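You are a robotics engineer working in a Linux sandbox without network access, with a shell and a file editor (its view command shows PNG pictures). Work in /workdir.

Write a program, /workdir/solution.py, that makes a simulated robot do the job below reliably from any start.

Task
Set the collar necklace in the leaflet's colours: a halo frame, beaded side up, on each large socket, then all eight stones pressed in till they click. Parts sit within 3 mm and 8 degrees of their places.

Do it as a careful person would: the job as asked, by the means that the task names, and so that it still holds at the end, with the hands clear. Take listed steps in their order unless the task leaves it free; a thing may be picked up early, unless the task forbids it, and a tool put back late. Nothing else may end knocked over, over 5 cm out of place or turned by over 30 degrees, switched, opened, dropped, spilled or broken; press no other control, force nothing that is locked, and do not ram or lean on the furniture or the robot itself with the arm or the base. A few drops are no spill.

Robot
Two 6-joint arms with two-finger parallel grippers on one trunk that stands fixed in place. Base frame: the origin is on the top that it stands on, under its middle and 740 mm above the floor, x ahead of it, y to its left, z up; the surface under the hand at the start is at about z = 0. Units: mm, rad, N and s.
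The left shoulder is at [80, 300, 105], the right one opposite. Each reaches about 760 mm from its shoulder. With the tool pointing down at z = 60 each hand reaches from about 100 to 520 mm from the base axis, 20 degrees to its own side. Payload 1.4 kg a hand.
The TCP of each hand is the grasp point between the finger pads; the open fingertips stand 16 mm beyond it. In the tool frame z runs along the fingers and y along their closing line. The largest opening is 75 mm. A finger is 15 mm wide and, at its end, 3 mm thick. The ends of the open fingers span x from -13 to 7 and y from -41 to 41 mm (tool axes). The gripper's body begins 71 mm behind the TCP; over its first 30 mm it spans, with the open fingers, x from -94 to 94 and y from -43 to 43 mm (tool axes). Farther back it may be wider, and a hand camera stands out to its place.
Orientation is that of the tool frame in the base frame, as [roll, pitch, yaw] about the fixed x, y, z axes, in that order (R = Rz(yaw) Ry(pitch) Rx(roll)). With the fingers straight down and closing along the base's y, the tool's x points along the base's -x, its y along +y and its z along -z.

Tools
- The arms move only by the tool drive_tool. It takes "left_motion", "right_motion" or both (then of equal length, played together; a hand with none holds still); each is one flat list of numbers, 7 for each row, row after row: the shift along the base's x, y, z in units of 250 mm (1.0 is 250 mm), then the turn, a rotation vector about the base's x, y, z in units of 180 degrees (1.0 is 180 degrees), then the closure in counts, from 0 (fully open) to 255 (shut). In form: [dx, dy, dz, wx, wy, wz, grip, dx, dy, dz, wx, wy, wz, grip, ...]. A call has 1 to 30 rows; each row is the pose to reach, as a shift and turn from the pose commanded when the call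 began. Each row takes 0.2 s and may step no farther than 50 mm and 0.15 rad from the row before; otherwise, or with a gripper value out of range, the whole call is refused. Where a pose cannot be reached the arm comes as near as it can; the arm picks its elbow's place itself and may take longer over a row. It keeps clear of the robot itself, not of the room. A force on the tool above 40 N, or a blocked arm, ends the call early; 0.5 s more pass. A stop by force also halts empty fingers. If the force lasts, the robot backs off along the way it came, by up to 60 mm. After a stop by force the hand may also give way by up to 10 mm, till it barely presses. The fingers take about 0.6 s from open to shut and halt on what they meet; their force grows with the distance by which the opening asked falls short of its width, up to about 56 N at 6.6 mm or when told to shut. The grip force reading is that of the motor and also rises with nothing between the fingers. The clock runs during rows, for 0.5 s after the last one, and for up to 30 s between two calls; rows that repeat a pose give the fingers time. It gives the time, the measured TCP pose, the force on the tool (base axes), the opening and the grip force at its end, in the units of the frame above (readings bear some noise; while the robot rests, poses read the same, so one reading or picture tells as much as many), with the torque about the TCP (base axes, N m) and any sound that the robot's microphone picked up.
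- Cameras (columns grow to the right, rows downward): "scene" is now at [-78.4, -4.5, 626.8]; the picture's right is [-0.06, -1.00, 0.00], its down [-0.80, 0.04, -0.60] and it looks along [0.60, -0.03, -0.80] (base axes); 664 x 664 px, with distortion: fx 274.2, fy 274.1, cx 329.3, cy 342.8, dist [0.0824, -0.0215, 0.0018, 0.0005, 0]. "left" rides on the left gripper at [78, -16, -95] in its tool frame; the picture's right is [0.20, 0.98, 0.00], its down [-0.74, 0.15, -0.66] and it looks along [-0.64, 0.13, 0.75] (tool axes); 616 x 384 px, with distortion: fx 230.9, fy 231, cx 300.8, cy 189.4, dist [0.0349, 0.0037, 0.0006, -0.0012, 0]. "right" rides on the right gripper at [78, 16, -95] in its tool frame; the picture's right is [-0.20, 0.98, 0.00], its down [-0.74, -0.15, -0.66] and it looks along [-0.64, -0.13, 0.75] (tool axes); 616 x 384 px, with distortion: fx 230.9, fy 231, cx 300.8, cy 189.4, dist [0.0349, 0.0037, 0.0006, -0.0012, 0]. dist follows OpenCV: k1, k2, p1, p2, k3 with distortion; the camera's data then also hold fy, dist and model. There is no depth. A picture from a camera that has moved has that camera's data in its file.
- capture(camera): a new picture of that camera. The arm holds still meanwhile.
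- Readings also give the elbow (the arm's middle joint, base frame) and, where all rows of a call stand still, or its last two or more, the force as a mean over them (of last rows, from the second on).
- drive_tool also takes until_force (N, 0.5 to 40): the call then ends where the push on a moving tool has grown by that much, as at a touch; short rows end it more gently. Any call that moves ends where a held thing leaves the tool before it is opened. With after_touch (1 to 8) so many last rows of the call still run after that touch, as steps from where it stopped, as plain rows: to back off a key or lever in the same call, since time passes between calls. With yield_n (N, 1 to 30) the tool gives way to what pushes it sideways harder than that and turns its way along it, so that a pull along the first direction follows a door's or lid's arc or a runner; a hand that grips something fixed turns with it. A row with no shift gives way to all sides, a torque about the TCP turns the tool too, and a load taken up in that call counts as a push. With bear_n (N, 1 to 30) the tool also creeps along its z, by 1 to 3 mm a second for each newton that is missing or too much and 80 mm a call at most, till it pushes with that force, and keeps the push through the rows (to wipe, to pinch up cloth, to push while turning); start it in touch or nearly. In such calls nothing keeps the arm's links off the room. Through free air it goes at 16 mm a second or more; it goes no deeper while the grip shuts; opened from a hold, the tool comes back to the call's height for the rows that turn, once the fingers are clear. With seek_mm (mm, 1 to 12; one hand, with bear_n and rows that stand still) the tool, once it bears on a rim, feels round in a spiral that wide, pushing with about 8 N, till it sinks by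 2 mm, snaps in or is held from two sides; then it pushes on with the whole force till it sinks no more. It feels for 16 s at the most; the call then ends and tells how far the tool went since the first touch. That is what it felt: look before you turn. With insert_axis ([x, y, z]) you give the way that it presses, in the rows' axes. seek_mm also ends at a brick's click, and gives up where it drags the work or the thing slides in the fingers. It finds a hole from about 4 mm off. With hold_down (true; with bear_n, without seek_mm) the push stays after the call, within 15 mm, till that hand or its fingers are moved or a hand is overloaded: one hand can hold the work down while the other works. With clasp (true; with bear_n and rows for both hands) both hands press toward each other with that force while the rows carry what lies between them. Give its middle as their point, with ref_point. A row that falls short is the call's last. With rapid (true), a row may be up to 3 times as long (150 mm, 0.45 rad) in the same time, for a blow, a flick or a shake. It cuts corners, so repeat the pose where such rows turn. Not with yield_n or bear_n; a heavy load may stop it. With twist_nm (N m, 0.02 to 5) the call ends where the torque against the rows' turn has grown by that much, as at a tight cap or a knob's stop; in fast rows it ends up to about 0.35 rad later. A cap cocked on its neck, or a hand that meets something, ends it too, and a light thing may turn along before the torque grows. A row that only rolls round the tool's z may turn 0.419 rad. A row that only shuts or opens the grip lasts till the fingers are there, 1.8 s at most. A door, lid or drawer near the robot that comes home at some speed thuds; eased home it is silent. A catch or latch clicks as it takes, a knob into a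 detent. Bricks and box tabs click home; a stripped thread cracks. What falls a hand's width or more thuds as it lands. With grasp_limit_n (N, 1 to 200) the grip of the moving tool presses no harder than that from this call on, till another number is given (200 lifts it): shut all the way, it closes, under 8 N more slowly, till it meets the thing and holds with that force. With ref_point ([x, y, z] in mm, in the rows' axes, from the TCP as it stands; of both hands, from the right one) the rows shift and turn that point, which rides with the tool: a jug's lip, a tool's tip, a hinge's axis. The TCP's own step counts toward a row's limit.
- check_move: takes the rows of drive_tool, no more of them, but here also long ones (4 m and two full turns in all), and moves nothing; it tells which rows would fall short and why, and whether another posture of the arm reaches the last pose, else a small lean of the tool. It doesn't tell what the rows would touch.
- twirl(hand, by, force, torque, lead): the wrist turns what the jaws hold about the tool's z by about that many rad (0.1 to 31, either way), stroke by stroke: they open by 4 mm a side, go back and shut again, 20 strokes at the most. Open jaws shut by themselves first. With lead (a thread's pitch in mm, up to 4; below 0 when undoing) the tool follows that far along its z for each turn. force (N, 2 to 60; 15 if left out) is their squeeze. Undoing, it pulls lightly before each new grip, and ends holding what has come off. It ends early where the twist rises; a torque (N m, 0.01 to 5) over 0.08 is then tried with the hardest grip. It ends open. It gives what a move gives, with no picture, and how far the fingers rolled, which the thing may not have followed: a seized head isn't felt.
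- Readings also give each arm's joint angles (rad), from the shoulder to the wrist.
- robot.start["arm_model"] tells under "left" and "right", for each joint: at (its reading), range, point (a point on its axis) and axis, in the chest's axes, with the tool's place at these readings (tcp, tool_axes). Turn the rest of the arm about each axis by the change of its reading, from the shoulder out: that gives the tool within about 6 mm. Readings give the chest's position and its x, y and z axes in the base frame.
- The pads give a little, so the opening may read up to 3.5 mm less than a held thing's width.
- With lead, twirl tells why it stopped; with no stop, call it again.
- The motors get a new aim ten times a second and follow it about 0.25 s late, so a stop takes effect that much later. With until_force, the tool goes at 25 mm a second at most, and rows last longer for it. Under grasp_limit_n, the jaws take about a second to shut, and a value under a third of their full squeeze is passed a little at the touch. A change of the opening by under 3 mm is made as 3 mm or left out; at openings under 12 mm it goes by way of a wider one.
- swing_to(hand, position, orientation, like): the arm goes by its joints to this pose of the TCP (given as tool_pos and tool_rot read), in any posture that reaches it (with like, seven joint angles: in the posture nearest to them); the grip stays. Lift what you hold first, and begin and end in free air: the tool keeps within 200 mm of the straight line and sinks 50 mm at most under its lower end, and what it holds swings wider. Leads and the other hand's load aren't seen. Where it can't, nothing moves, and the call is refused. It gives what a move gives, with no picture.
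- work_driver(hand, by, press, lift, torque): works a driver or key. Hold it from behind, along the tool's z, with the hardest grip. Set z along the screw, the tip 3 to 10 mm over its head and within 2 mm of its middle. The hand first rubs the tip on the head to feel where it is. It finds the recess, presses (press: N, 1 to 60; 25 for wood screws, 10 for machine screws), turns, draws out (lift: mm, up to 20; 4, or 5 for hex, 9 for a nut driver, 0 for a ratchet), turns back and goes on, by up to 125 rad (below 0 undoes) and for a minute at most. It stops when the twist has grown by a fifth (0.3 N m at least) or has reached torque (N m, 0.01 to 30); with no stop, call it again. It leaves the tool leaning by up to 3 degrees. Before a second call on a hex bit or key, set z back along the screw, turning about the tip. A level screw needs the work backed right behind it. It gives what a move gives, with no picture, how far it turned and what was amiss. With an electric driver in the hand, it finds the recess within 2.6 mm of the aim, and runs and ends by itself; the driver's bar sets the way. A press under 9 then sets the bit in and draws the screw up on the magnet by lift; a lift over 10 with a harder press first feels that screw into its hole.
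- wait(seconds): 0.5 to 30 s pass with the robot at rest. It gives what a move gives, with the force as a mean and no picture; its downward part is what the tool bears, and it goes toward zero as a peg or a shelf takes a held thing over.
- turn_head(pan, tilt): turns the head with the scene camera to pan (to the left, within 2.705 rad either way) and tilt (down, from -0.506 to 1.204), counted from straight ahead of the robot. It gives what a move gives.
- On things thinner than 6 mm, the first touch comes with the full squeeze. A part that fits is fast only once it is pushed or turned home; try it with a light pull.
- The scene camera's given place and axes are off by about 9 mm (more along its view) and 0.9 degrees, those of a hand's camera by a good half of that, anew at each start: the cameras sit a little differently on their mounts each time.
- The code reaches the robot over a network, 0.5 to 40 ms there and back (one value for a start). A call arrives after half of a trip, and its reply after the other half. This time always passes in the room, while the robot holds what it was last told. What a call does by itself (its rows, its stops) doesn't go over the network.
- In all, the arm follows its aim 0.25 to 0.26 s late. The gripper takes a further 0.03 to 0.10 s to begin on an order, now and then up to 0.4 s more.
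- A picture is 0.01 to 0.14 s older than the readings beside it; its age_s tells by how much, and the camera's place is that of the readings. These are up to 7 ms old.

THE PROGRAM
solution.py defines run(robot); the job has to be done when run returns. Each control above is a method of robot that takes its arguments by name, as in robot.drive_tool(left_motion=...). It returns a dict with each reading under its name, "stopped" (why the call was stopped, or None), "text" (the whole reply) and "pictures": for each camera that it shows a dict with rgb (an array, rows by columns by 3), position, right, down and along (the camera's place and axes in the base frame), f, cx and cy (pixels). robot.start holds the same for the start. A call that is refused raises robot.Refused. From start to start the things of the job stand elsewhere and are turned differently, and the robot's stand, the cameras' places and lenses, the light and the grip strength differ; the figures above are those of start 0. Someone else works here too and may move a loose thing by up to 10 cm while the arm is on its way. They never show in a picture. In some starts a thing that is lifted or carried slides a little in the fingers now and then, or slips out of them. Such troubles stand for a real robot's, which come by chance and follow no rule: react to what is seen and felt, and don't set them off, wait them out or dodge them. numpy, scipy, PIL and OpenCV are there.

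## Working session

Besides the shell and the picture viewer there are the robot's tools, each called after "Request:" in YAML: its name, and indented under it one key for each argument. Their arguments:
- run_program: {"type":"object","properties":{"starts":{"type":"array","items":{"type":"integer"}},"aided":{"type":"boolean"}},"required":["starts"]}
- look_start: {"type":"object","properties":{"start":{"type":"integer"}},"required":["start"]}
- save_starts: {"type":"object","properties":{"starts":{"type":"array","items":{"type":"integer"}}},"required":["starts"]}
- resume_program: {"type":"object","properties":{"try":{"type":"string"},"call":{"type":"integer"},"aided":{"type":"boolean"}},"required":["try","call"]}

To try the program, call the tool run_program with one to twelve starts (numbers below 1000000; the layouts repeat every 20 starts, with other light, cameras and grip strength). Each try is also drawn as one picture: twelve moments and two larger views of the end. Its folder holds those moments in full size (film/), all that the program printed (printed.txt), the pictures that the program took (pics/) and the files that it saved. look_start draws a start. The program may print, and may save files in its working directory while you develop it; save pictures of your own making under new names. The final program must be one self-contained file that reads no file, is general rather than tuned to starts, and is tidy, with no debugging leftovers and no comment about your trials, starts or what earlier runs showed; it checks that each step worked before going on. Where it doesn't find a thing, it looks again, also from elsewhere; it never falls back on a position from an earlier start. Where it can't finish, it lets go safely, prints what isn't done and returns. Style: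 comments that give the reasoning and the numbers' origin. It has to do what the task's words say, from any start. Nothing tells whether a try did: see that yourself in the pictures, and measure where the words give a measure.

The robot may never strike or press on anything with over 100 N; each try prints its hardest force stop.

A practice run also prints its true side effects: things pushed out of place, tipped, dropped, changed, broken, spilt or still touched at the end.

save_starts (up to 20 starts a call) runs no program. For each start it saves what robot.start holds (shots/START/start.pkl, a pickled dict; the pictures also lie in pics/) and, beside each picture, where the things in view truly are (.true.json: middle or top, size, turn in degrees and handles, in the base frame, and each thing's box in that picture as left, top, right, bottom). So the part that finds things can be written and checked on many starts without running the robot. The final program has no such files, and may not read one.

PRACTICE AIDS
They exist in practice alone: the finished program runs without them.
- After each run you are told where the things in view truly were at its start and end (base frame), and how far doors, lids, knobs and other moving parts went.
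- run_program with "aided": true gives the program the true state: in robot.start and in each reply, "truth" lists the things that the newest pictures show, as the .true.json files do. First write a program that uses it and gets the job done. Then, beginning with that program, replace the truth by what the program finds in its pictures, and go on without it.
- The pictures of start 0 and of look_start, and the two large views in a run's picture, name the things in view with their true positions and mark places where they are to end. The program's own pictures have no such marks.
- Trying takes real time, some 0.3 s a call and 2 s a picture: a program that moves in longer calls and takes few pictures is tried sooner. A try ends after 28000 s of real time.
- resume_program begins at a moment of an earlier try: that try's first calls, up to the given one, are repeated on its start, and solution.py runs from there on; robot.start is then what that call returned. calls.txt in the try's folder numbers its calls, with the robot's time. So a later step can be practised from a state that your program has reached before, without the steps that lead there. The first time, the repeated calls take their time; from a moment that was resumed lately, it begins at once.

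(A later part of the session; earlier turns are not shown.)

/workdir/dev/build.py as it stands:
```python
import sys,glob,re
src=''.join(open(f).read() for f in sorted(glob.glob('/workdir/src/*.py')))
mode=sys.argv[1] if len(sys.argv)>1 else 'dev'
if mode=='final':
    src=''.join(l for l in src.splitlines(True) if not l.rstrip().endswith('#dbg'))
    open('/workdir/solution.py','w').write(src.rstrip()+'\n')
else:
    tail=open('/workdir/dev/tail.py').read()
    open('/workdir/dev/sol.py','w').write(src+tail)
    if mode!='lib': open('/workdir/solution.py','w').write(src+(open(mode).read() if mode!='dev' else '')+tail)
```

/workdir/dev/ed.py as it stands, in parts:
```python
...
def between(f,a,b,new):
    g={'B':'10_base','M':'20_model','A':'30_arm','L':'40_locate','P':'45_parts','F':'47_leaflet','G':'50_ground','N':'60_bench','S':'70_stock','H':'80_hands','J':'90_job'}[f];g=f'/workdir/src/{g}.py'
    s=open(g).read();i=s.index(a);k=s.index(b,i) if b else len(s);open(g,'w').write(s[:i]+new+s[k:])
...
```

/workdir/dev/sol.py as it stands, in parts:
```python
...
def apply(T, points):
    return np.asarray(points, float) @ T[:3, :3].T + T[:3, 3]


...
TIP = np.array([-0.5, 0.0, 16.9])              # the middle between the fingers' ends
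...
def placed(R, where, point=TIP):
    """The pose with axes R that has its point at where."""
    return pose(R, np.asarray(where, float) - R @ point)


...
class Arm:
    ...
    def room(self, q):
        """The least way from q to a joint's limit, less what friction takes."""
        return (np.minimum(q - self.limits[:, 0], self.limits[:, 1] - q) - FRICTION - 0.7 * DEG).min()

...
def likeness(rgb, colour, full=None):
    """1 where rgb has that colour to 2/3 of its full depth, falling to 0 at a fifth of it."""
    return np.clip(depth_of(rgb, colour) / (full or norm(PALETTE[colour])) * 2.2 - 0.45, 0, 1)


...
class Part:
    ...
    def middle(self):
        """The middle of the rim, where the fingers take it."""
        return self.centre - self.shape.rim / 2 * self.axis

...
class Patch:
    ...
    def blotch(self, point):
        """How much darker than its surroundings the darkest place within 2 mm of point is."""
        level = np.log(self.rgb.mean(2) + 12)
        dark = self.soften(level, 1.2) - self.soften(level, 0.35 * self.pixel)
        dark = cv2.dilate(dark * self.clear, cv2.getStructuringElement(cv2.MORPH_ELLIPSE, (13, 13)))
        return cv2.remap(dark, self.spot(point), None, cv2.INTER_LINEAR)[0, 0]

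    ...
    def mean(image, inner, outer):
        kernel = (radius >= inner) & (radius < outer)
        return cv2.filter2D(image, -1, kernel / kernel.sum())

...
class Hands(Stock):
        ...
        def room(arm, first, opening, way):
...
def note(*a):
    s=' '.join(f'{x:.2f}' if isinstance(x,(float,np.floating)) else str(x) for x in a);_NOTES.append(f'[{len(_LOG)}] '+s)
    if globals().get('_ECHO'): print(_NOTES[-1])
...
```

```bash
cd /workdir && python3 - <<'EOF'
import sys;sys.path.insert(0,'/workdir/dev');from ed import *
between(H,"                options += [(cost + (aside / 6) ** 2, (arm, placed(R, tip","        def room(arm, first, opening, way):",'''                for aside in (1, -2, -4, -7):
                    # The part rolls off a fingertip that passes farther than its half width from the part's middle.
                    first = placed(R, tip, TIP + [aside, 0, 0])
                    off = abs(np.cross(apply(first, TIP) - part.middle, way)[2])
                    options += [(cost + (off / 5) ** 2, (arm, first, opening, way)) for arm in self.arms if off < 7.5]

''')
EOF
cat src/40_locate.py src/47_leaflet.py
```

```text
# ------------------------------------------------- finding board and collar

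def best_match(image, valid, shape, xs, ys, half, yaws, border=0):
    """Place and yaw at which shape(points), a pattern of plus and minus, fits a plan best.

    The pattern spans half to every side; its middle keeps border cells from the plan's ends.
    """
    pitch = xs[1] - xs[0]
    count = int(half / pitch)
    span = np.arange(-count, count + 1) * pitch
    grid = np.stack(np.broadcast_arrays(span[:, None], span[None], 0.0), -1)
    best = (-np.inf,)
    for yaw in yaws:
        pattern = shape(grid @ rot(yaw * UP)).astype(np.float32)
        score = cv2.filter2D((image * valid).astype(np.float32), -1, pattern / np.abs(pattern).sum(),
                             borderType=cv2.BORDER_CONSTANT)
        score = score[border:len(xs) - border, border:len(ys) - border]
        i, j = np.unravel_index(score.argmax(), score.shape)
        best = max(best, (score[i, j], xs[i + border], ys[j + border], yaw))
    return np.array(best[1:]), best[0]


def contrast(level, valid, width):
    """The logarithm of level over its mean round about, which takes out light and shade."""
    level, valid = np.log(level + 12), valid.astype(np.float32)
    mean = cv2.GaussianBlur(level * valid, (0, 0), width) / (cv2.GaussianBlur(valid, (0, 0), width) + 1e-3)
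    return np.clip(level - mean, -0.5, 0.5)


def match_collar(view, middle, within, yaws):
    xs, ys = (c + np.arange(-within - 135, within + 135, 1.5) for c in middle[:2])
    colours, valid = view.plan(xs, ys, PLATE_Z)

    def shape(points):
        plate = on_collar(points)
        border = on_collar(points, 7) & ~plate
        edge = plate & ~on_collar(points, -7)
        return edge / edge.sum() - border / border.sum()

    return best_match(contrast(colours[..., 0], valid, 8), valid, shape, xs, ys, 138, yaws, border=90)


def match_board(view):
    """The board's place in the base frame: a blue oblong that its table frames in warm colours."""
    xs, ys = np.arange(-50, 800, 4.0), np.arange(-750, 750, 4.0)
    colours, valid = view.plan(xs, ys, RIM_Z)
    blue = (colours[..., 2] - colours[..., 0]) / (colours[..., 2] + colours[..., 0] + 20)

    def shape(points):
        beyond = (np.abs(points[..., :2]) - BOARD_HALF).max(-1)
        return (np.abs(beyond) < 24) * -np.sign(beyond)

    return best_match(np.clip(blue, -0.15, 0.15), valid, shape, xs, ys, 320, np.arange(-30, 31, 2) * DEG)


def track(view, carrier, covariance, collar, collar_doubt, reaches, start=None):
    """Fit a view's pose and the collar's place to the edges of board and collar.

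    carrier is the pose that the camera rides on and covariance that pose's; collar is (x, y, yaw)
    with its doubt. Gives both anew, the carrier's covariance, and for the board and the collar
    how many edge points fit and how many should have been seen.
    """
    mount = np.linalg.inv(carrier) @ view.T
    information = np.zeros((9, 9))
    information[:6, :6], information[6:, 6:] = np.linalg.inv(covariance), np.diag(np.power(collar_doubt, -2.0))
    T, place = start or (carrier, collar)
    for reach in reaches:
        view.T = T @ mount
        lying = flat_pose(*place)
        loose = apply(lying, COLLAR_EDGE[0]), COLLAR_EDGE[1] @ lying[:3, :3].T
        points, tangents, channels = joined([(*loose, np.tile(RED, (len(loose[0]), 1))),
                                             BOARD_MARKS, board_sides(view.eye)])
        of_collar = np.arange(len(points)) < len(loose[0])
        offset, slope, step = view.edges(points, tangents, channels, reach)
        shown = view.sees(points)
        for centre, radius in view.hidden:
            shown &= norm(np.cross(unit(points - view.eye), centre - view.eye)) > radius
        slope = slope * shown[:, None]
        rows = np.c_[-twist_rows(points, slope, T[:3, 3]),
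                     twist_rows(points, slope, lying[:3, 3])[:, [0, 1, 5]] * of_collar[:, None]]
        twist, total, rest = robust_step(rows, offset, information, np.r_[gap(carrier, T), collar - place], reach)
        T, place = nudge(T, twist), place + twist[6:]
    view.T = T @ mount
    fits = shown & (step > 0) & (np.abs(rest) < 0.6)
    counts = [((fits & group).sum(), (shown & group).sum()) for group in (~of_collar, of_collar)]
    return T, place, np.linalg.inv(total)[:6, :6], counts


def find_board(picture):
    """From a scene picture: the board's pose in the base frame, the view in the board's frame, the collar."""
    view = View(picture)
    told = view.T
    view.T = np.linalg.inv(flat_pose(*match_board(view)[0])) @ told
    collar, _ = match_collar(view, COLLAR_ON_BOARD, 110, np.arange(-30, 31, 5) * DEG)
    covariance = np.diag(np.r_[15, 15, 15, [1.5 * DEG] * 3] ** 2)
    _, collar, _, counts = track(view, view.T, covariance, collar, (5, 5, 3 * DEG), (5, 4, 3, 2, 1.5))
    if min(fit / max(shown, 1) for fit, shown in counts) < 0.55:
        return None
    view.placed = True
    # The camera is better placed by the board than by its own data; those only say where the
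    # board lies on the level table: the yaw, and the spot under the camera.
    turn = told[:3, :3] @ view.T[:3, :3].T
    yaw = np.arctan2(turn[1, 0] - turn[0, 1], turn[0, 0] + turn[1, 1])
    return flat_pose(*(told[:3, 3] - rot(yaw * UP) @ view.eye)[:2], yaw), view, collar


def locate(arm, view, collar, collar_doubt):
    """Place a hand's view by the board and the collar, and teach the arm what was learnt.

    Gives the collar's place, or None where the collar doesn't show as it should.
    """
    carrier, covariance = arm.tool, arm.doubt()
    rough = arm.untaught
    start, reaches = None, (5, 3, 2, 1.5)
    if rough:
        # Too far off for edges: shift the arm till the collar lies where it is known to lie.
        found, _ = match_collar(view, collar, 50, collar[2] + np.arange(-9, 10, 3) * DEG)
        start = flat_pose(*collar) @ np.linalg.inv(flat_pose(*found)) @ carrier, collar
        reaches = (12, 10, 8, 6, 4, 3, 2, 1.5)
    T, place, after, counts = track(view, carrier, covariance, collar, collar_doubt, reaches, start)
    (board_fit, board_shown), (collar_fit, collar_shown) = counts
    if not rough and collar_shown > 60 and collar_fit < 0.45 * collar_shown:
        # The collar is loose and may have been moved: search for it afresh.
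        view.T = carrier @ arm.mount
        found, _ = match_collar(view, collar, 110, collar[2] + np.arange(-60, 61, 4) * DEG)
        again = track(view, carrier, covariance, found, (4, 4, 4 * DEG), (8, 5, 3, 2, 1.5))
        note('collar search',collar_fit,collar_shown,found,again[3])  #dbg
        if again[3][1][0] > max(1.3 * collar_fit, 50):
            T, place, after, counts = again
            (board_fit, board_shown), (collar_fit, collar_shown) = counts
    view.placed = board_fit + collar_fit > max(0.35 * (board_shown + collar_shown), 100 if rough else 20)
    event('locate',side=arm.side,gap=gap(T,carrier),counts=counts,place=place,placed=view.placed,T=T)  #dbg
    if view.placed:
        arm.learn(T, after)
    view.T = arm.tool @ arm.mount
    return place if view.placed and collar_fit > max(40, 0.4 * collar_shown) else None



# ------------------------------------------------------- reading the leaflet

LEAFLET = pose(rot([0, LEAFLET_LEAN - np.pi / 2, 0]), (LEAFLET_X, 0, 0))     # its x runs up the page
PANEL = np.array([70.0, -135.0, 0.0])       # the last panel, "from above", is at the lower right


def read_leaflet(view):
    """How badly each colour fits each of the five frames and the eight stones; None if they don't show."""
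    pitch = 0.75
    xs, ys = (c + np.arange(-110, 110, pitch) for c in PANEL[:2])
    page = np.stack(np.broadcast_arrays(xs[:, None], ys[None], 0.0), -1)
    uv = view.project(apply(LEAFLET, page))
    rgb, valid = view.sample(uv), view.sample(uv, view.clear, cv2.INTER_NEAREST) > 0
    ink = -contrast(rgb[..., 1], valid, 14)

    def match(scale):
        def shape(points):
            plate = on_collar(points / scale)
            border = on_collar(points / scale, 9) & ~plate
            return plate / plate.sum() - border / border.sum()

        return (*best_match(ink, valid, shape, xs, ys, 140 * scale, [0.0], border=60), scale)

    place, fit, scale = max(map(match, np.arange(0.48, 0.63, 0.01)), key=lambda m: m[1])

    def hue(points):
        points = apply(LEAFLET @ flat_pose(*place), points * [scale, scale, 0])
        if view.sees(points).mean() < 0.8:
            return np.full(2, np.nan)
        return chroma(np.median(view.sample(view.project(points)), 0))

    def circles(centre, radii):
        return centre + np.concatenate([r * heading(np.arange(20) * np.pi / 10) for r in radii])

    # The grey band beside each socket gives the light's colour there; the paper may be blown out.
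    light = np.array([hue(-(NECK_R + 4) * heading(a + np.r_[-16:-9, 10:17] * DEG)) for a in np.r_[LARGE_AT, MINI_AT]])
    domes = [hue(circles(socket, (1, 2.5) if k >= 5 else (2, 5))) for k, socket in enumerate(SOCKETS)] - light
    rings = [hue(circles(socket, (12, 13, 14))) for socket in SOCKETS[:5]] - light[:5]
    # Blur gives a ring a tenth of its stone's colour. Apart from that, the printed gold lacks
    # 13 to 35 % of blue and the black under 9 %. The printed stones are 30 % paler than the parts.
    lack = (0.1 * domes[:5] - rings)[:, 1]
    note('leaflet',place,fit,scale,domes.ravel(),lack)  #dbg
    if fit < 0.12 or np.isnan(domes).any() or np.isnan(rings).any():
        return None
    sizes = [[name for name in STONES if STONES[name] is LARGE]] * 5 + [["red", "white"]] * 3
    return ([{"gold": 2 * (0.1 - value), "black": 2 * (value - 0.1)} for value in lack]
            + [{name: norm(dome - 0.7 * np.array(PALETTE[name])) for name in names} for dome, names in zip(domes, sizes)])
```

```bash
cd /workdir && cat src/45_parts.py
```

```text
# ------------------------------------------------------- measuring the parts

@dataclass(frozen=True)
class Shape:
    """A round part. Its origin is the middle of its rim's top face."""
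    name: str
    radius: float
    rim: float            # height of the rim that the fingers take
    inner: float          # radius of a stone's dome or a frame's hole
    dome: float           # height over the origin
    foot: float           # depth under the origin: a stone's stud, a frame's underside
    stud: float           # the stud's radius
    rests: tuple          # tilts (degrees) of its axis at which it lies still on level ground

    def hull(self):
        rings = [(self.radius, 0), (self.radius, -self.rim), (0.65 * self.radius, -self.rim),
                 (self.stud, -self.foot), (0.6 * self.inner, 0.8 * self.dome), (0.2 * self.inner, self.dome)]
        return np.concatenate([r * heading(np.arange(12) * np.pi / 6) + z * UP for r, z in rings])


# A stone rests on its stud, on stud and rim, on its rim or on its dome.
FRAME = Shape("frame", 15.0, 2.4, 6.3, 0.0, 2.4, 0.0, (0,))
LARGE = Shape("large stone", 10.1, 4.7, 8.8, 4.2, 8.9, 2.1, (0, 24, 90, 171))
MINI = Shape("mini stone", 6.55, 4.7, 5.7, 2.9, 8.75, 1.4, (0, 35, 90, 171))

# The kit's colours as log(R / G) and log(B / G), which shade leaves alone.
PALETTE = {"teal": (-1.5, -0.05), "pink": (1.15, 0.7), "purple": (0.6, 1.3), "red": (1.5, 0.15),
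           "white": (0.0, 0.0), "gold": (0.27, -1.0), "black": (0.0, 0.05)}
STONES = {"teal": LARGE, "pink": LARGE, "purple": LARGE, "red": MINI}


def chroma(rgb):
    level = np.log(np.maximum(rgb, 0) + 8)
    return level[..., [0, 2]] - level[..., 1:2]


def depth_of(rgb, colour):
    """How far rgb lies from grey towards that colour; under 0 once it is 34 degrees off that hue."""
    c, hue = chroma(rgb), unit(PALETTE[colour])
    return c @ hue - 1.5 * np.abs(c @ [-hue[1], hue[0]])


def likeness(rgb, colour, full=None):
    """1 where rgb has that colour to 2/3 of its full depth, falling to 0 at a fifth of it."""
    return np.clip(depth_of(rgb, colour) / (full or norm(PALETTE[colour])) * 2.2 - 0.45, 0, 1)


@dataclass(eq=False)
class Part:
    shape: Shape
    colour: str           # None while a stone lies on its face
    centre: np.ndarray
    axis: np.ndarray
    score: float = 0.0

    def moved(self, T):
        return replace(self, centre=apply(T, self.centre), axis=T[:3, :3] @ self.axis)

    @property
    def middle(self):
        """The middle of the rim, where the fingers take it."""
        return self.centre - self.shape.rim / 2 * self.axis

    @property
    def foot(self):
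        return self.centre - self.shape.foot * self.axis

    @property
    def across(self):
        return np.linalg.svd(self.axis[None])[2][1:]

    @property
    def hull(self):
        return self.centre + self.shape.hull() @ np.r_[self.across, [self.axis]]

    @property
    def top(self):
        return self.hull[:, 2].max()

    def rested(self, tilt, floor):
        """The part as it would rest on floor with that tilt."""
        axis = np.sin(tilt) * unit(self.axis * [1, 1, 0] + 1e-9) + np.cos(tilt) * UP
        part = replace(self, centre=self.middle + self.shape.rim / 2 * axis, axis=axis)
        part.centre[2] += floor - part.hull[:, 2].min()
        return part

    def __str__(self):
        return f"{self.colour or 'overturned'} {self.shape.name}"


class Patch:
    """What a view shows round a point, squarely and in mm, ready to score outlines on."""
    HALF, PITCH = 24.0, 0.3

    def __init__(self, view, middle):
        self.eye, self.range = view.eye, norm(middle - view.eye)
        self.ahead = unit(middle - view.eye)
        side = unit(np.cross(self.ahead, view.T[:3, 1]))
        self.plane = np.array([side, np.cross(self.ahead, side)])
        span = np.arange(-self.HALF, self.HALF, self.PITCH)
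        uv = view.project(middle + np.stack(np.meshgrid(span, span), -1) @ self.plane)
        self.rgb = np.maximum(view.sample(uv, how=cv2.INTER_CUBIC), 0)
        self.clear = view.sample(uv, view.clear, cv2.INTER_NEAREST).astype(np.float32)
        self.pixel = self.range / view.focal[0]          # mm
        self.maps = {}

    def soften(self, image, width):
        return cv2.GaussianBlur(image.astype(np.float32), (0, 0), max(width, 0.05) / self.PITCH)

    def tint(self, colour):
        """The share of that colour in each pixel.

        Shade and sheen take up to half of a dome's colour, so it is judged by the deepest that the
        patch's middle shows. Blur mixes evenly, so the edge lies at half of the level next to it.
        """
        middle = self.rgb[55:-55, 55:-55]
        like = likeness(self.rgb, colour, max(np.percentile(depth_of(middle, colour), 75), 0.4 * norm(PALETTE[colour])))
        own = (self.rgb * like[..., None] ** 3).sum((0, 1)) / ((like ** 3).sum() + 1e-3)
        channel = own - own.mean()
        share = self.rgb @ channel - np.abs(self.rgb @ np.cross(channel, unit([1, 1, 1])))
        share = np.maximum(share / (channel @ channel + 100), 0)
        near = cv2.getStructuringElement(cv2.MORPH_ELLIPSE, (11, 11))
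        share /= np.maximum(self.soften(cv2.dilate(share, near), 0.6), 0.35)
        return np.minimum(share, 1) * self.soften(cv2.dilate(like, np.ones((9, 9))), 0.3)

    def slopes(self, colour, blur):
        """The picture's gradient tensor, the gradient of its likeness to colour, and where it is clear."""
        if (colour, blur) not in self.maps:
            gx, gy = np.gradient(self.soften(np.log(self.rgb + 12), 0.4 * self.pixel),
                                 self.PITCH / self.pixel, axis=(1, 0))
            tensor = np.stack([gx * gx, gx * gy, gy * gy], -1).mean(2)
            # Faint and glaring edges should count alike: 4 % a pixel gives half of the full score.
            peak = self.soften(cv2.dilate(tensor[..., 0] + tensor[..., 2], np.ones((7, 7))), 0.6)
            tensor = self.soften(tensor / (peak + 0.04 ** 2)[..., None], blur)
            width = np.hypot(blur, 0.6 * self.pixel)
            like = self.soften(self.tint(colour), np.hypot(blur, 0.3 * self.pixel)) if colour else 0 * self.clear
            fall = np.gradient(-2.5 * width * like, self.PITCH, axis=(1, 0))
            self.maps[colour, blur] = tensor, np.dstack([*fall, self.clear]).astype(np.float32)
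        return self.maps[colour, blur]

    def shifts(self, doubt):
        """The two likeliest shifts that show in this picture, for a place with that doubt along each axis."""
        spread = self.plane * np.square(doubt)
        return np.linalg.solve(np.linalg.cholesky(spread @ self.plane.T), spread)

    def spot(self, points):
        """The patch's cells that show points."""
        sight = points - self.eye
        where = sight @ self.plane.T * self.range / (sight @ self.ahead)[..., None]
        return ((where + self.HALF) / self.PITCH).astype(np.float32).reshape(1, -1, 2)

    def colours(self, points):
        cells = self.spot(points)
        return cv2.remap(self.rgb, cells, None, cv2.INTER_LINEAR)[0][
            cv2.remap(self.clear, cells, None, cv2.INTER_NEAREST)[0] > 0]

    def blotch(self, point):
        """How much darker than its surroundings the darkest place within 2 mm of point is."""
        level = np.log(self.rgb.mean(2) + 12)
        dark = self.soften(level, 1.2) - self.soften(level, 0.35 * self.pixel)
        dark = cv2.dilate(dark * self.clear, cv2.getStructuringElement(cv2.MORPH_ELLIPSE, (13, 13)))
        return cv2.remap(dark, self.spot(point), None, cv2.INTER_LINEAR)[0, 0]

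    def outline(self, shape, coloured, centres, axes, count=20):
        """For many poses at once: the part's rings as points, normals and visible lengths.

        The rings are the dome's (or hole's) edge, the rim's upper and lower edge, and the stud.
        Each shows as an ellipse, drawn with y along the part's axis.
        """
        sight = centres - self.eye
        scale = self.range / (sight @ self.ahead)
        cos = -(axes * unit(sight)).sum(1)[:, None]
        sin, flat = np.sqrt(np.maximum(1 - cos ** 2, 0)), np.abs(cos)
        ey = unit((axes + cos * unit(sight)) @ self.plane.T + 1e-6)
        ex = ey[:, ::-1] * [1, -1]
        angle = (np.arange(count) + 0.5) * 2 * np.pi / count
        c, s = np.cos(angle), np.sin(angle)
        above, upper = cos > 0, s > 0
        bulge = np.hypot(shape.inner * cos, shape.dome * sin)
        rings = [(shape.inner, np.where(upper, bulge, shape.inner * flat), 0),
                 (shape.radius, shape.radius * flat, 0),
                 (shape.radius, shape.radius * flat, -shape.rim * sin),
                 (shape.stud, shape.stud, (1.5 - shape.foot) * sin)]
        x, y, nx, ny = (np.stack(np.broadcast_arrays(*column, cos), 1)[:, :-1] for column in
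                        zip(*[(a * c, b * s + shift, b * c, a * s + 1e-6) for a, b, shift in rings]))
        length = np.hypot(nx, ny)

        def within(k, a, b, shift):
            return (x[:, k] / a) ** 2 + ((y[:, k] - shift) / np.maximum(b, 1e-3)) ** 2 < 1

        # A white dome's edge runs into its bezel's, so it counts only where it stands out.
        # The rim mirrors the ground, so its far edge is faint, and it counts only clear of the near one.
        far = 0.7 * np.minimum(np.abs(ny[:, 1]) / length[:, 1] * shape.rim * sin / (2.5 * self.pixel), 1)
        seen = [above & (coloured or shape is FRAME) | upper & ~within(0, *rings[1]),
                np.where(above, ~(upper & within(1, shape.inner, bulge, 0)), upper * far),
                np.where(above, ~upper * far, 1),
                ~above | ~upper & ~within(3, *rings[2])]
        ex, ey = ex[:, None, None], ey[:, None, None]
        points = (sight @ self.plane.T)[:, None, None] + x[..., None] * ex + y[..., None] * ey
        normals = (nx[..., None] * ex + ny[..., None] * ey) / length[..., None]
        weights = length * np.stack(np.broadcast_arrays(*seen), 1) / (count * shape.radius)
        return points * scale[:, None, None, None], normals, weights

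    def score(self, shape, colour, centres, axes, blur=0.0):
        """How well the edges bear out each pose: about 0.7 for each clear ring, under 0 for none."""
        points, normals, weights = self.outline(shape, bool(colour), centres, axes)
        grid = ((points + self.HALF) / self.PITCH).astype(np.float32).reshape(len(centres), -1, 2)
        (xx, xy, yy), (gx, gy, clear) = (
            np.moveaxis(cv2.remap(image, grid, None, cv2.INTER_LINEAR).reshape(*weights.shape, 3), -1, 0)
            for image in self.slopes(colour, blur))
        nx, ny = np.moveaxis(normals, -1, 0)
        edge = xx * nx * nx + 2 * xy * nx * ny + yy * ny * ny - 0.15
        edge[:, 3] = 2 * ((xx + yy)[:, 3] - 0.2)      # a stud glints in all directions
        if colour:
            edge[:, 0] = 2 * ((gx * nx + gy * ny)[:, 0] - 0.25)
        return (edge * weights * clear).sum((1, 2))


def fit_part(part, patches, shifts, turns=(), ground=None, rounds=12):
    """Refine a part's pose on the patches by drawing ever closer samples round the best ones.

    shifts (mm) and turns (rotation vectors) are the ways in which the pose may be off, each as long
    as its doubt. Given the ground, the part has to rest on it.
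    """
    rng = np.random.default_rng(0)
    colour = part.colour if part.colour in STONES else None
    weights = np.array([patch.pixel for patch in patches]) ** -1.0
    weights /= weights.sum()
    ways = np.array([(*shift, 0, 0, 0) for shift in shifts] + [(0, 0, 0, *turn) for turn in turns])
    mean, root = np.zeros(len(ways)), np.eye(len(ways))
    hull = part.hull - part.centre

    def judge(samples, blur):
        twists = samples @ ways
        turned = Rotation.from_rotvec(twists[:, 3:]).as_matrix()
        axes = turned @ part.axis
        # Turn about the part's middle, whose place the pictures tell best.
        centres = part.centre + twists[:, :3] + (axes - part.axis) * part.shape.rim / 3
        score = sum(w * patch.score(part.shape, colour, centres, axes, blur) for w, patch in zip(weights, patches))
        if ground:
            points = centres[:, None] + hull @ turned.transpose(0, 2, 1)
            sunk = (ground.support(points) - points[..., 2]).max(1)
            afloat = (points[..., 2] - ground.height(points, 1)).min(1)
            score -= 0.06 * np.clip(np.maximum(sunk, afloat) - 0.5, 0, 3)
        return score, centres, axes

    for _ in range(rounds):
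        draws = rng.normal(size=(12 * len(ways), len(ways))) @ root.T
        samples = mean + np.r_[draws, -draws]
        blur = 0.9 if norm((root.T @ ways[:, :3]).ravel()) > 2.2 else 0.0
        score = judge(samples, blur)[0] - 0.003 * (samples ** 2).sum(1)
        best = samples[np.argsort(-score)[:3 * len(ways) + 1]]
        # The spread is taken about the old mean, so that it stays wide while the mean still moves.
        root = np.linalg.cholesky(0.7 * (best - mean).T @ (best - mean) / len(best) + 0.1 * root @ root.T)
        mean = best[:2 * len(ways)].mean(0)
    score, centres, axes = judge(mean[None], 0.0)
    return Part(part.shape, part.colour, centres[0], axes[0], score[0])


def ring_points(part, radii, z=0.0):
    circle = heading(np.arange(24) * np.pi / 12)[:, :2] @ part.across
    return np.concatenate([part.centre + z * part.axis + r * circle for r in radii])


def best_views(views, point, count=4):
    """The nearest views that show point and a good part of its surroundings."""
    around = point + np.r_[[np.zeros(3)], 7 * heading(np.arange(6.0))]
    shown = [v for v in views if v.placed and v.sees(around).sum() >= 6]
    shown.sort(key=lambda v: norm(v.eye - point))
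    return [v for v in shown[:count] if norm(v.eye - point) < 1.8 * norm(shown[0].eye - point)]


def on_post(part):
    return part.shape is FRAME and norm(POSTS - part.centre[:2]).min() < 3


def recognise_frame(views, point, ground):
    """The frame near point, if there is one. Gold and black both lack the blue of all that they lie on."""
    views = best_views(views, point)
    if not views:
        return None
    patches = [Patch(v, point) for v in views]
    frame = fit_part(Part(FRAME, "black", point, UP), patches, np.diag([2, 2, 1.5]), 0.15 * LEVEL, ground)
    # What a level frame rests on tells its height better than the pictures.
    floor = POST_SEAT if on_post(frame) else ground.support(frame.hull).max()
    if on_post(frame) or tilt_of(frame.axis) < 9 * DEG and abs(frame.foot[2] - floor) < 1.8:
        frame = fit_part(frame.rested(0, floor), patches, LEVEL, rounds=7)
    ring, outside = ([p.colours(ring_points(frame, radii)) for p in patches] for radii in ((9, 11, 13), (18, 19)))
    pairs = [(a, b) for a, b in zip(ring, outside) if min(len(a), len(b)) > 20]
    if not pairs:
        return None
    lack = np.median([np.log((np.median(b[:, 2]) + 8) / (np.median(a[:, 2]) + 8)) for a, b in pairs])
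    hue = np.median([np.median(chroma(a), 0) for a, _ in pairs], 0)
    frame.colour = min(("gold", "black"), key=lambda name: norm(hue - PALETTE[name]))
    note('frame?',frame.centre,frame.score,lack,hue)  #dbg
    # Glinting gold may have as much blue as the dark mat, but nothing else comes near its hue.
    off = norm(hue - PALETTE[frame.colour])
    return frame if frame.score > 0.12 and off < 0.6 and (lack > 0.15 or frame.colour == "gold" and off < 0.3) else None


def recognise_stone(views, point, ground):
    """The stone that explains the pictures near point best, in any attitude; its score tells how well."""
    views = best_views(views, point)
    if not views:
        return None
    patches = [Patch(v, point) for v in views]
    circle = heading(np.arange(12) * np.pi / 6)
    near = np.concatenate([p.colours(point + r * circle) for p in patches for r in (1.5, 3, 4.5, 6)])
    wide = np.concatenate([p.colours(point + r * circle[:, :2] @ p.plane) for p in patches for r in range(1, 10)])
    colour = max(STONES, key=lambda name: likeness(near, name).mean() + likeness(wide, name).mean())
    coloured, pale = [(STONES[colour], colour)], [(MINI, "white"), (LARGE, None)]
    # From behind, a stone on its rim shows no more than a sliver of its colour.
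    guesses = ([coloured] if likeness(near, colour).mean() > 0.12 else
               [coloured, pale] if likeness(wide, colour).mean() > 0.01 else [pale])
    return max((fit_stone(patches, point, ground, kinds, colour) for kinds in guesses), key=lambda stone: stone.score)


def fit_stone(patches, point, ground, kinds, colour):
    """The best fit near point among kinds, which are pairs of shape and colour; colour is the likeliest one."""

    def checked(stone):
        """Lower the score for what outlines don't tell.

        Dome and back look much alike. But a white dome is smooth (blotches under 5 %), whereas a
        back has no colour, and its stud makes a blotch of 10 % and more.
        """
        faults = []
        for patch in patches:
            if patch.ahead @ stone.axis < -0.5 and stone.colour == "white":
                faults.append(3 * (patch.blotch(stone.centre + 1.5 * stone.axis) - 0.05))
            elif patch.ahead @ stone.axis > 0.6:
                back = patch.colours(ring_points(stone, (3.5, 4.5), -stone.shape.rim))
                faults.append(max(8 * (0.09 - patch.blotch(stone.foot + 2.5 * stone.axis)),
                                  likeness(back, colour).sum() / max(len(back), 1)))
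        stone.score -= max(np.mean(faults or [0]), 0) + 0.3 * (stone.colour is None and stone.axis[2] > 0)
        return stone

    def best(stones, count=1):
        return sorted(stones, key=lambda stone: -stone.score)[:count]

    fits = []
    for shape, name in kinds:
        for tilt, count in ((0, 1), (45, 6), (95, 8), (180, 1))[0 if name else 2:]:
            axes = [rot(heading(a) * tilt * DEG) @ UP for a in np.arange(count) * 2 * np.pi / count]
            guesses = [Part(shape, name, point + 2 * axis, axis) for axis in axes]
            guesses = [fit_part(g, patches, 2.2 * np.eye(3), 0.3 * g.across, ground, 4) for g in guesses]
            fits += [checked(fit_part(g, patches, np.eye(3), 0.2 * g.across, ground, 9))
                     for g in best(guesses, 2 if name else 1)]
    # On level ground the way in which a stone can rest tells its height and tilt better than the pictures.
    rests = []
    for free in best(fits, 3):
        for floor in set(ground.support(free.middle + 1.5 * heading(np.arange(6.0)))):
            for tilt in free.shape.rests:
                if abs(tilt * DEG - tilt_of(free.axis)) < 25 * DEG:
                    stone = checked(fit_part(free.rested(tilt * DEG, floor), patches, LEVEL,
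                                             [(0.3 if tilt < 120 else 1.5) * UP], ground, 8))
                    hull = stone.hull
                    if tilt == 0 or (ground.height(hull, 1) < np.maximum(hull[:, 2] - 1, floor + 0.1)).all():
                        rests.append(replace(stone, score=stone.score * (1.1 if 0 < tilt < 60 else 1.25)))

    def likelihood(stone):
        """The score, less a fifth for a slight tilt with nothing to lean on."""
        hull = stone.hull
        free = (ground.height(hull, 2) <= np.maximum(hull[:, 2] - 2, ground.support(hull).min())).all()
        return stone.score * (0.8 if free and stone in fits and stone.axis[2] > 0.5 else 1)

    stone = max(fits + rests, key=likelihood)
    if stone.colour not in STONES:
        # A white dome and a stone's silver back are grey and light, unlike the mat, the table and the robot.
        disc = np.concatenate([r * heading(np.arange(12) * np.pi / 6)[:, :2] for r in (1.5, 2.7, 3.5)])
        body = np.concatenate([p.colours(stone.centre - stone.axis + disc @ p.plane) for p in patches])
        pale = ((norm(chroma(body)) < 0.3) & (body.mean(1) > 50)).sum() / max(len(body), 1)
        note('pale',pale,np.median(body,0))  #dbg
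        stone.score -= max((0.85 if stone.colour and stone.axis[2] > -0.3 else 0.7) - pale, 0)
    if stone.colour == "white" and stone.axis[2] < -0.3:
        stone.colour = None
    return stone


def hints(views, ground, low, high):
    """Places between the corners low and high that may hold a frame or a stone, likeliest first.

    The views are laid over each other at the parts' heights. A frame shows as a ring without blue,
    a stone by its colour, by edges where the board and the collar have none, or as a small pale spot.
    """
    xs, ys = (np.arange(a - 20, b + 20, 1.5) for a, b in zip(low, high))
    grid = np.stack(np.broadcast_arrays(xs[:, None], ys[None], 0.0), -1)
    layers = np.array([3.0, 8.0, 12.0, 16.5, 20.5])
    total, weights = np.zeros((len(layers), *grid.shape[:2], 2)), np.zeros((len(layers), *grid.shape[:2], 1))
    known = ground.edges()
    for view in views:
        if not view.placed:
            continue
        level = np.log(view.rgb + 12)
        slope = np.array(np.gradient(cv2.GaussianBlur(level, (0, 0), 0.7), axis=(0, 1)))
        energy = (slope ** 2).sum(0).mean(2)
        energy /= energy + 0.05 ** 2
        plain = view.clear.copy()
        uv = np.round(view.project(known)).astype(int)
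        uv = uv[((uv >= 0) & (uv < plain.shape[::-1])).all(1)]
        plain[uv[:, 1], uv[:, 0]] = 0
        colour = np.max([likeness(view.rgb, name) for name in STONES], 0)
        marks = np.dstack([energy * cv2.erode(plain, np.ones((5, 5), np.uint8)) + colour,
                           level[..., 2], view.clear]).astype(np.float32)
        for k, z in enumerate(layers):
            seen = view.sample(view.project(grid + z * UP), marks)
            weight = (seen[..., 2:] > 0.99) * (150 / norm(grid + z * UP - view.eye))[..., None] ** 4
            total[k] += weight * seen[..., :2]
            weights[k] += weight
    fused, floor = total / (weights + 1e-9), ground.support(grid)
    radius = norm(np.mgrid[-14:15, -14:15].T) * 1.5
    bare = cv2.erode(np.isin(ground.height(grid), (0, BOARD_Z, RIM_Z)).astype(np.uint8), np.ones((5, 5)))

    def mean(image, inner, outer):
        kernel = (radius >= inner) & (radius < outer)
        return cv2.filter2D(image, -1, kernel / kernel.sum())

    def spots(blue, seen):
        """How much bluer than round about a place is, away from the collar and the board's white rings."""
        rest = cv2.morphologyEx(np.where(seen, blue, 9), cv2.MORPH_OPEN, (radius < 10).astype(np.uint8))
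        return mean(np.clip(blue - rest, 0, 0.9) * seen * bare, 0, 5)

    def peaks(responses, height, least):
        layer = np.abs(layers[:, None, None] - floor - height).argmin(0)
        response = np.take_along_axis(np.array(responses), layer[None], 0)[0] * ground.open(grid)
        cells = np.argwhere((response == cv2.dilate(response, np.ones((9, 9)))) & (response > least))
        found = [(response[i, j], np.array([xs[i], ys[j], floor[i, j] + height])) for i, j in cells]
        return sorted((pair for pair in found if (pair[1][:2] >= low).all() and (pair[1][:2] <= high).all()),
                      key=lambda pair: -pair[0])

    return (peaks([(mean(f[..., 1], 17, 21) - mean(f[..., 1], 8, 14)) * (cv2.erode(w[..., 0], np.ones((29, 29))) > 0)
                   for f, w in zip(fused, weights)], 2.5, 0.15),
            peaks([mean(f[..., 0], 0, 7.5) - 0.5 * mean(f[..., 0], 13, 18) + 0.7 * spots(f[..., 1], w[..., 0] > 0)
                   for f, w in zip(fused, weights)], 7.0, 0.06))
```

```bash
cd /workdir && python3 - <<'EOF'
import sys;sys.path.insert(0,'/workdir/dev');from ed import *
sub(P,'''@dataclass(eq=False)
class Part:''','''def share_of(pixels, colour):
    """The share of these pixels that has the colour; 0 if there are none."""
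    return likeness(pixels, colour).sum() / max(len(pixels), 1)


@dataclass(eq=False)
class Part:''')
sub(P,"key=lambda name: likeness(near, name).mean() + likeness(wide, name).mean())","key=lambda name: share_of(near, name) + share_of(wide, name))")
sub(P,"if likeness(near, colour).mean() > 0.12 else","if share_of(near, colour) > 0.12 else")
sub(P,"if likeness(wide, colour).mean() > 0.01 else","if share_of(wide, colour) > 0.01 else")
sub(P,"""                faults.append(max(8 * (0.09 - patch.blotch(stone.foot + 2.5 * stone.axis)),
                                  likeness(back, colour).sum() / max(len(back), 1)))
""","""                faults.append(max(8 * (0.09 - patch.blotch(stone.foot + 2.5 * stone.axis)), share_of(back, colour)))
""")
sub(P,"note('pale',pale,np.median(body,0))","note('pale',pale,len(body))")
EOF
python3 dev/build.py dev && cat dev/brief.py
```

```text
# brief.py RUN : one line per handled part
import sys,glob,re
for run in sorted(glob.glob(f'/workdir/runs/{sys.argv[1]}*')):
    print('##',run.split('/')[-1]);line=''
    for n in open(run+'/notes.txt'):
        n=re.sub(r'\s+',' ',n.strip()).replace('[ ','[').replace(' ]',']');m=re.match(r'\[(\d+)\] (.*)',n)
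        if not m: continue
        i,t=m.groups()
        if t.startswith('== '): print(line);line=f'{i} '+t[10:].replace(' stone','').replace(' large','L').replace(' mini','M');g=0
        elif t.startswith('grip'): line+=' g'+t[t.rfind(' ',0,t.find('(')-1):].replace("'",'').replace(' ','')
        elif t.startswith('gauge'):
            g+=1
            if g==1: line+=' h'+t[6:t.find(']')+1]
            else:
                d=[float(x) for x in re.findall(r'\[(.*?)\]',t)[1].split()]
                if max(map(abs,d))>.5: line+=f' SL{i}{d[:2]}'
        elif t.startswith('stud down') or t.startswith('frame down') or t.startswith('top down'): line+=f' {t[0]}{i}'+t[t.find('['):]
        elif t.startswith('press'):
            if 'snap' in t: line+=' SNAP'+t.split()[1]
        elif t.startswith('down'): line+=' SET'+t[4:]
        elif t.startswith('!!'): line+=f' !!{i}'+t[2:]
        elif t.startswith('Trace'): line+=' TRACEBACK'
    print(line)
```

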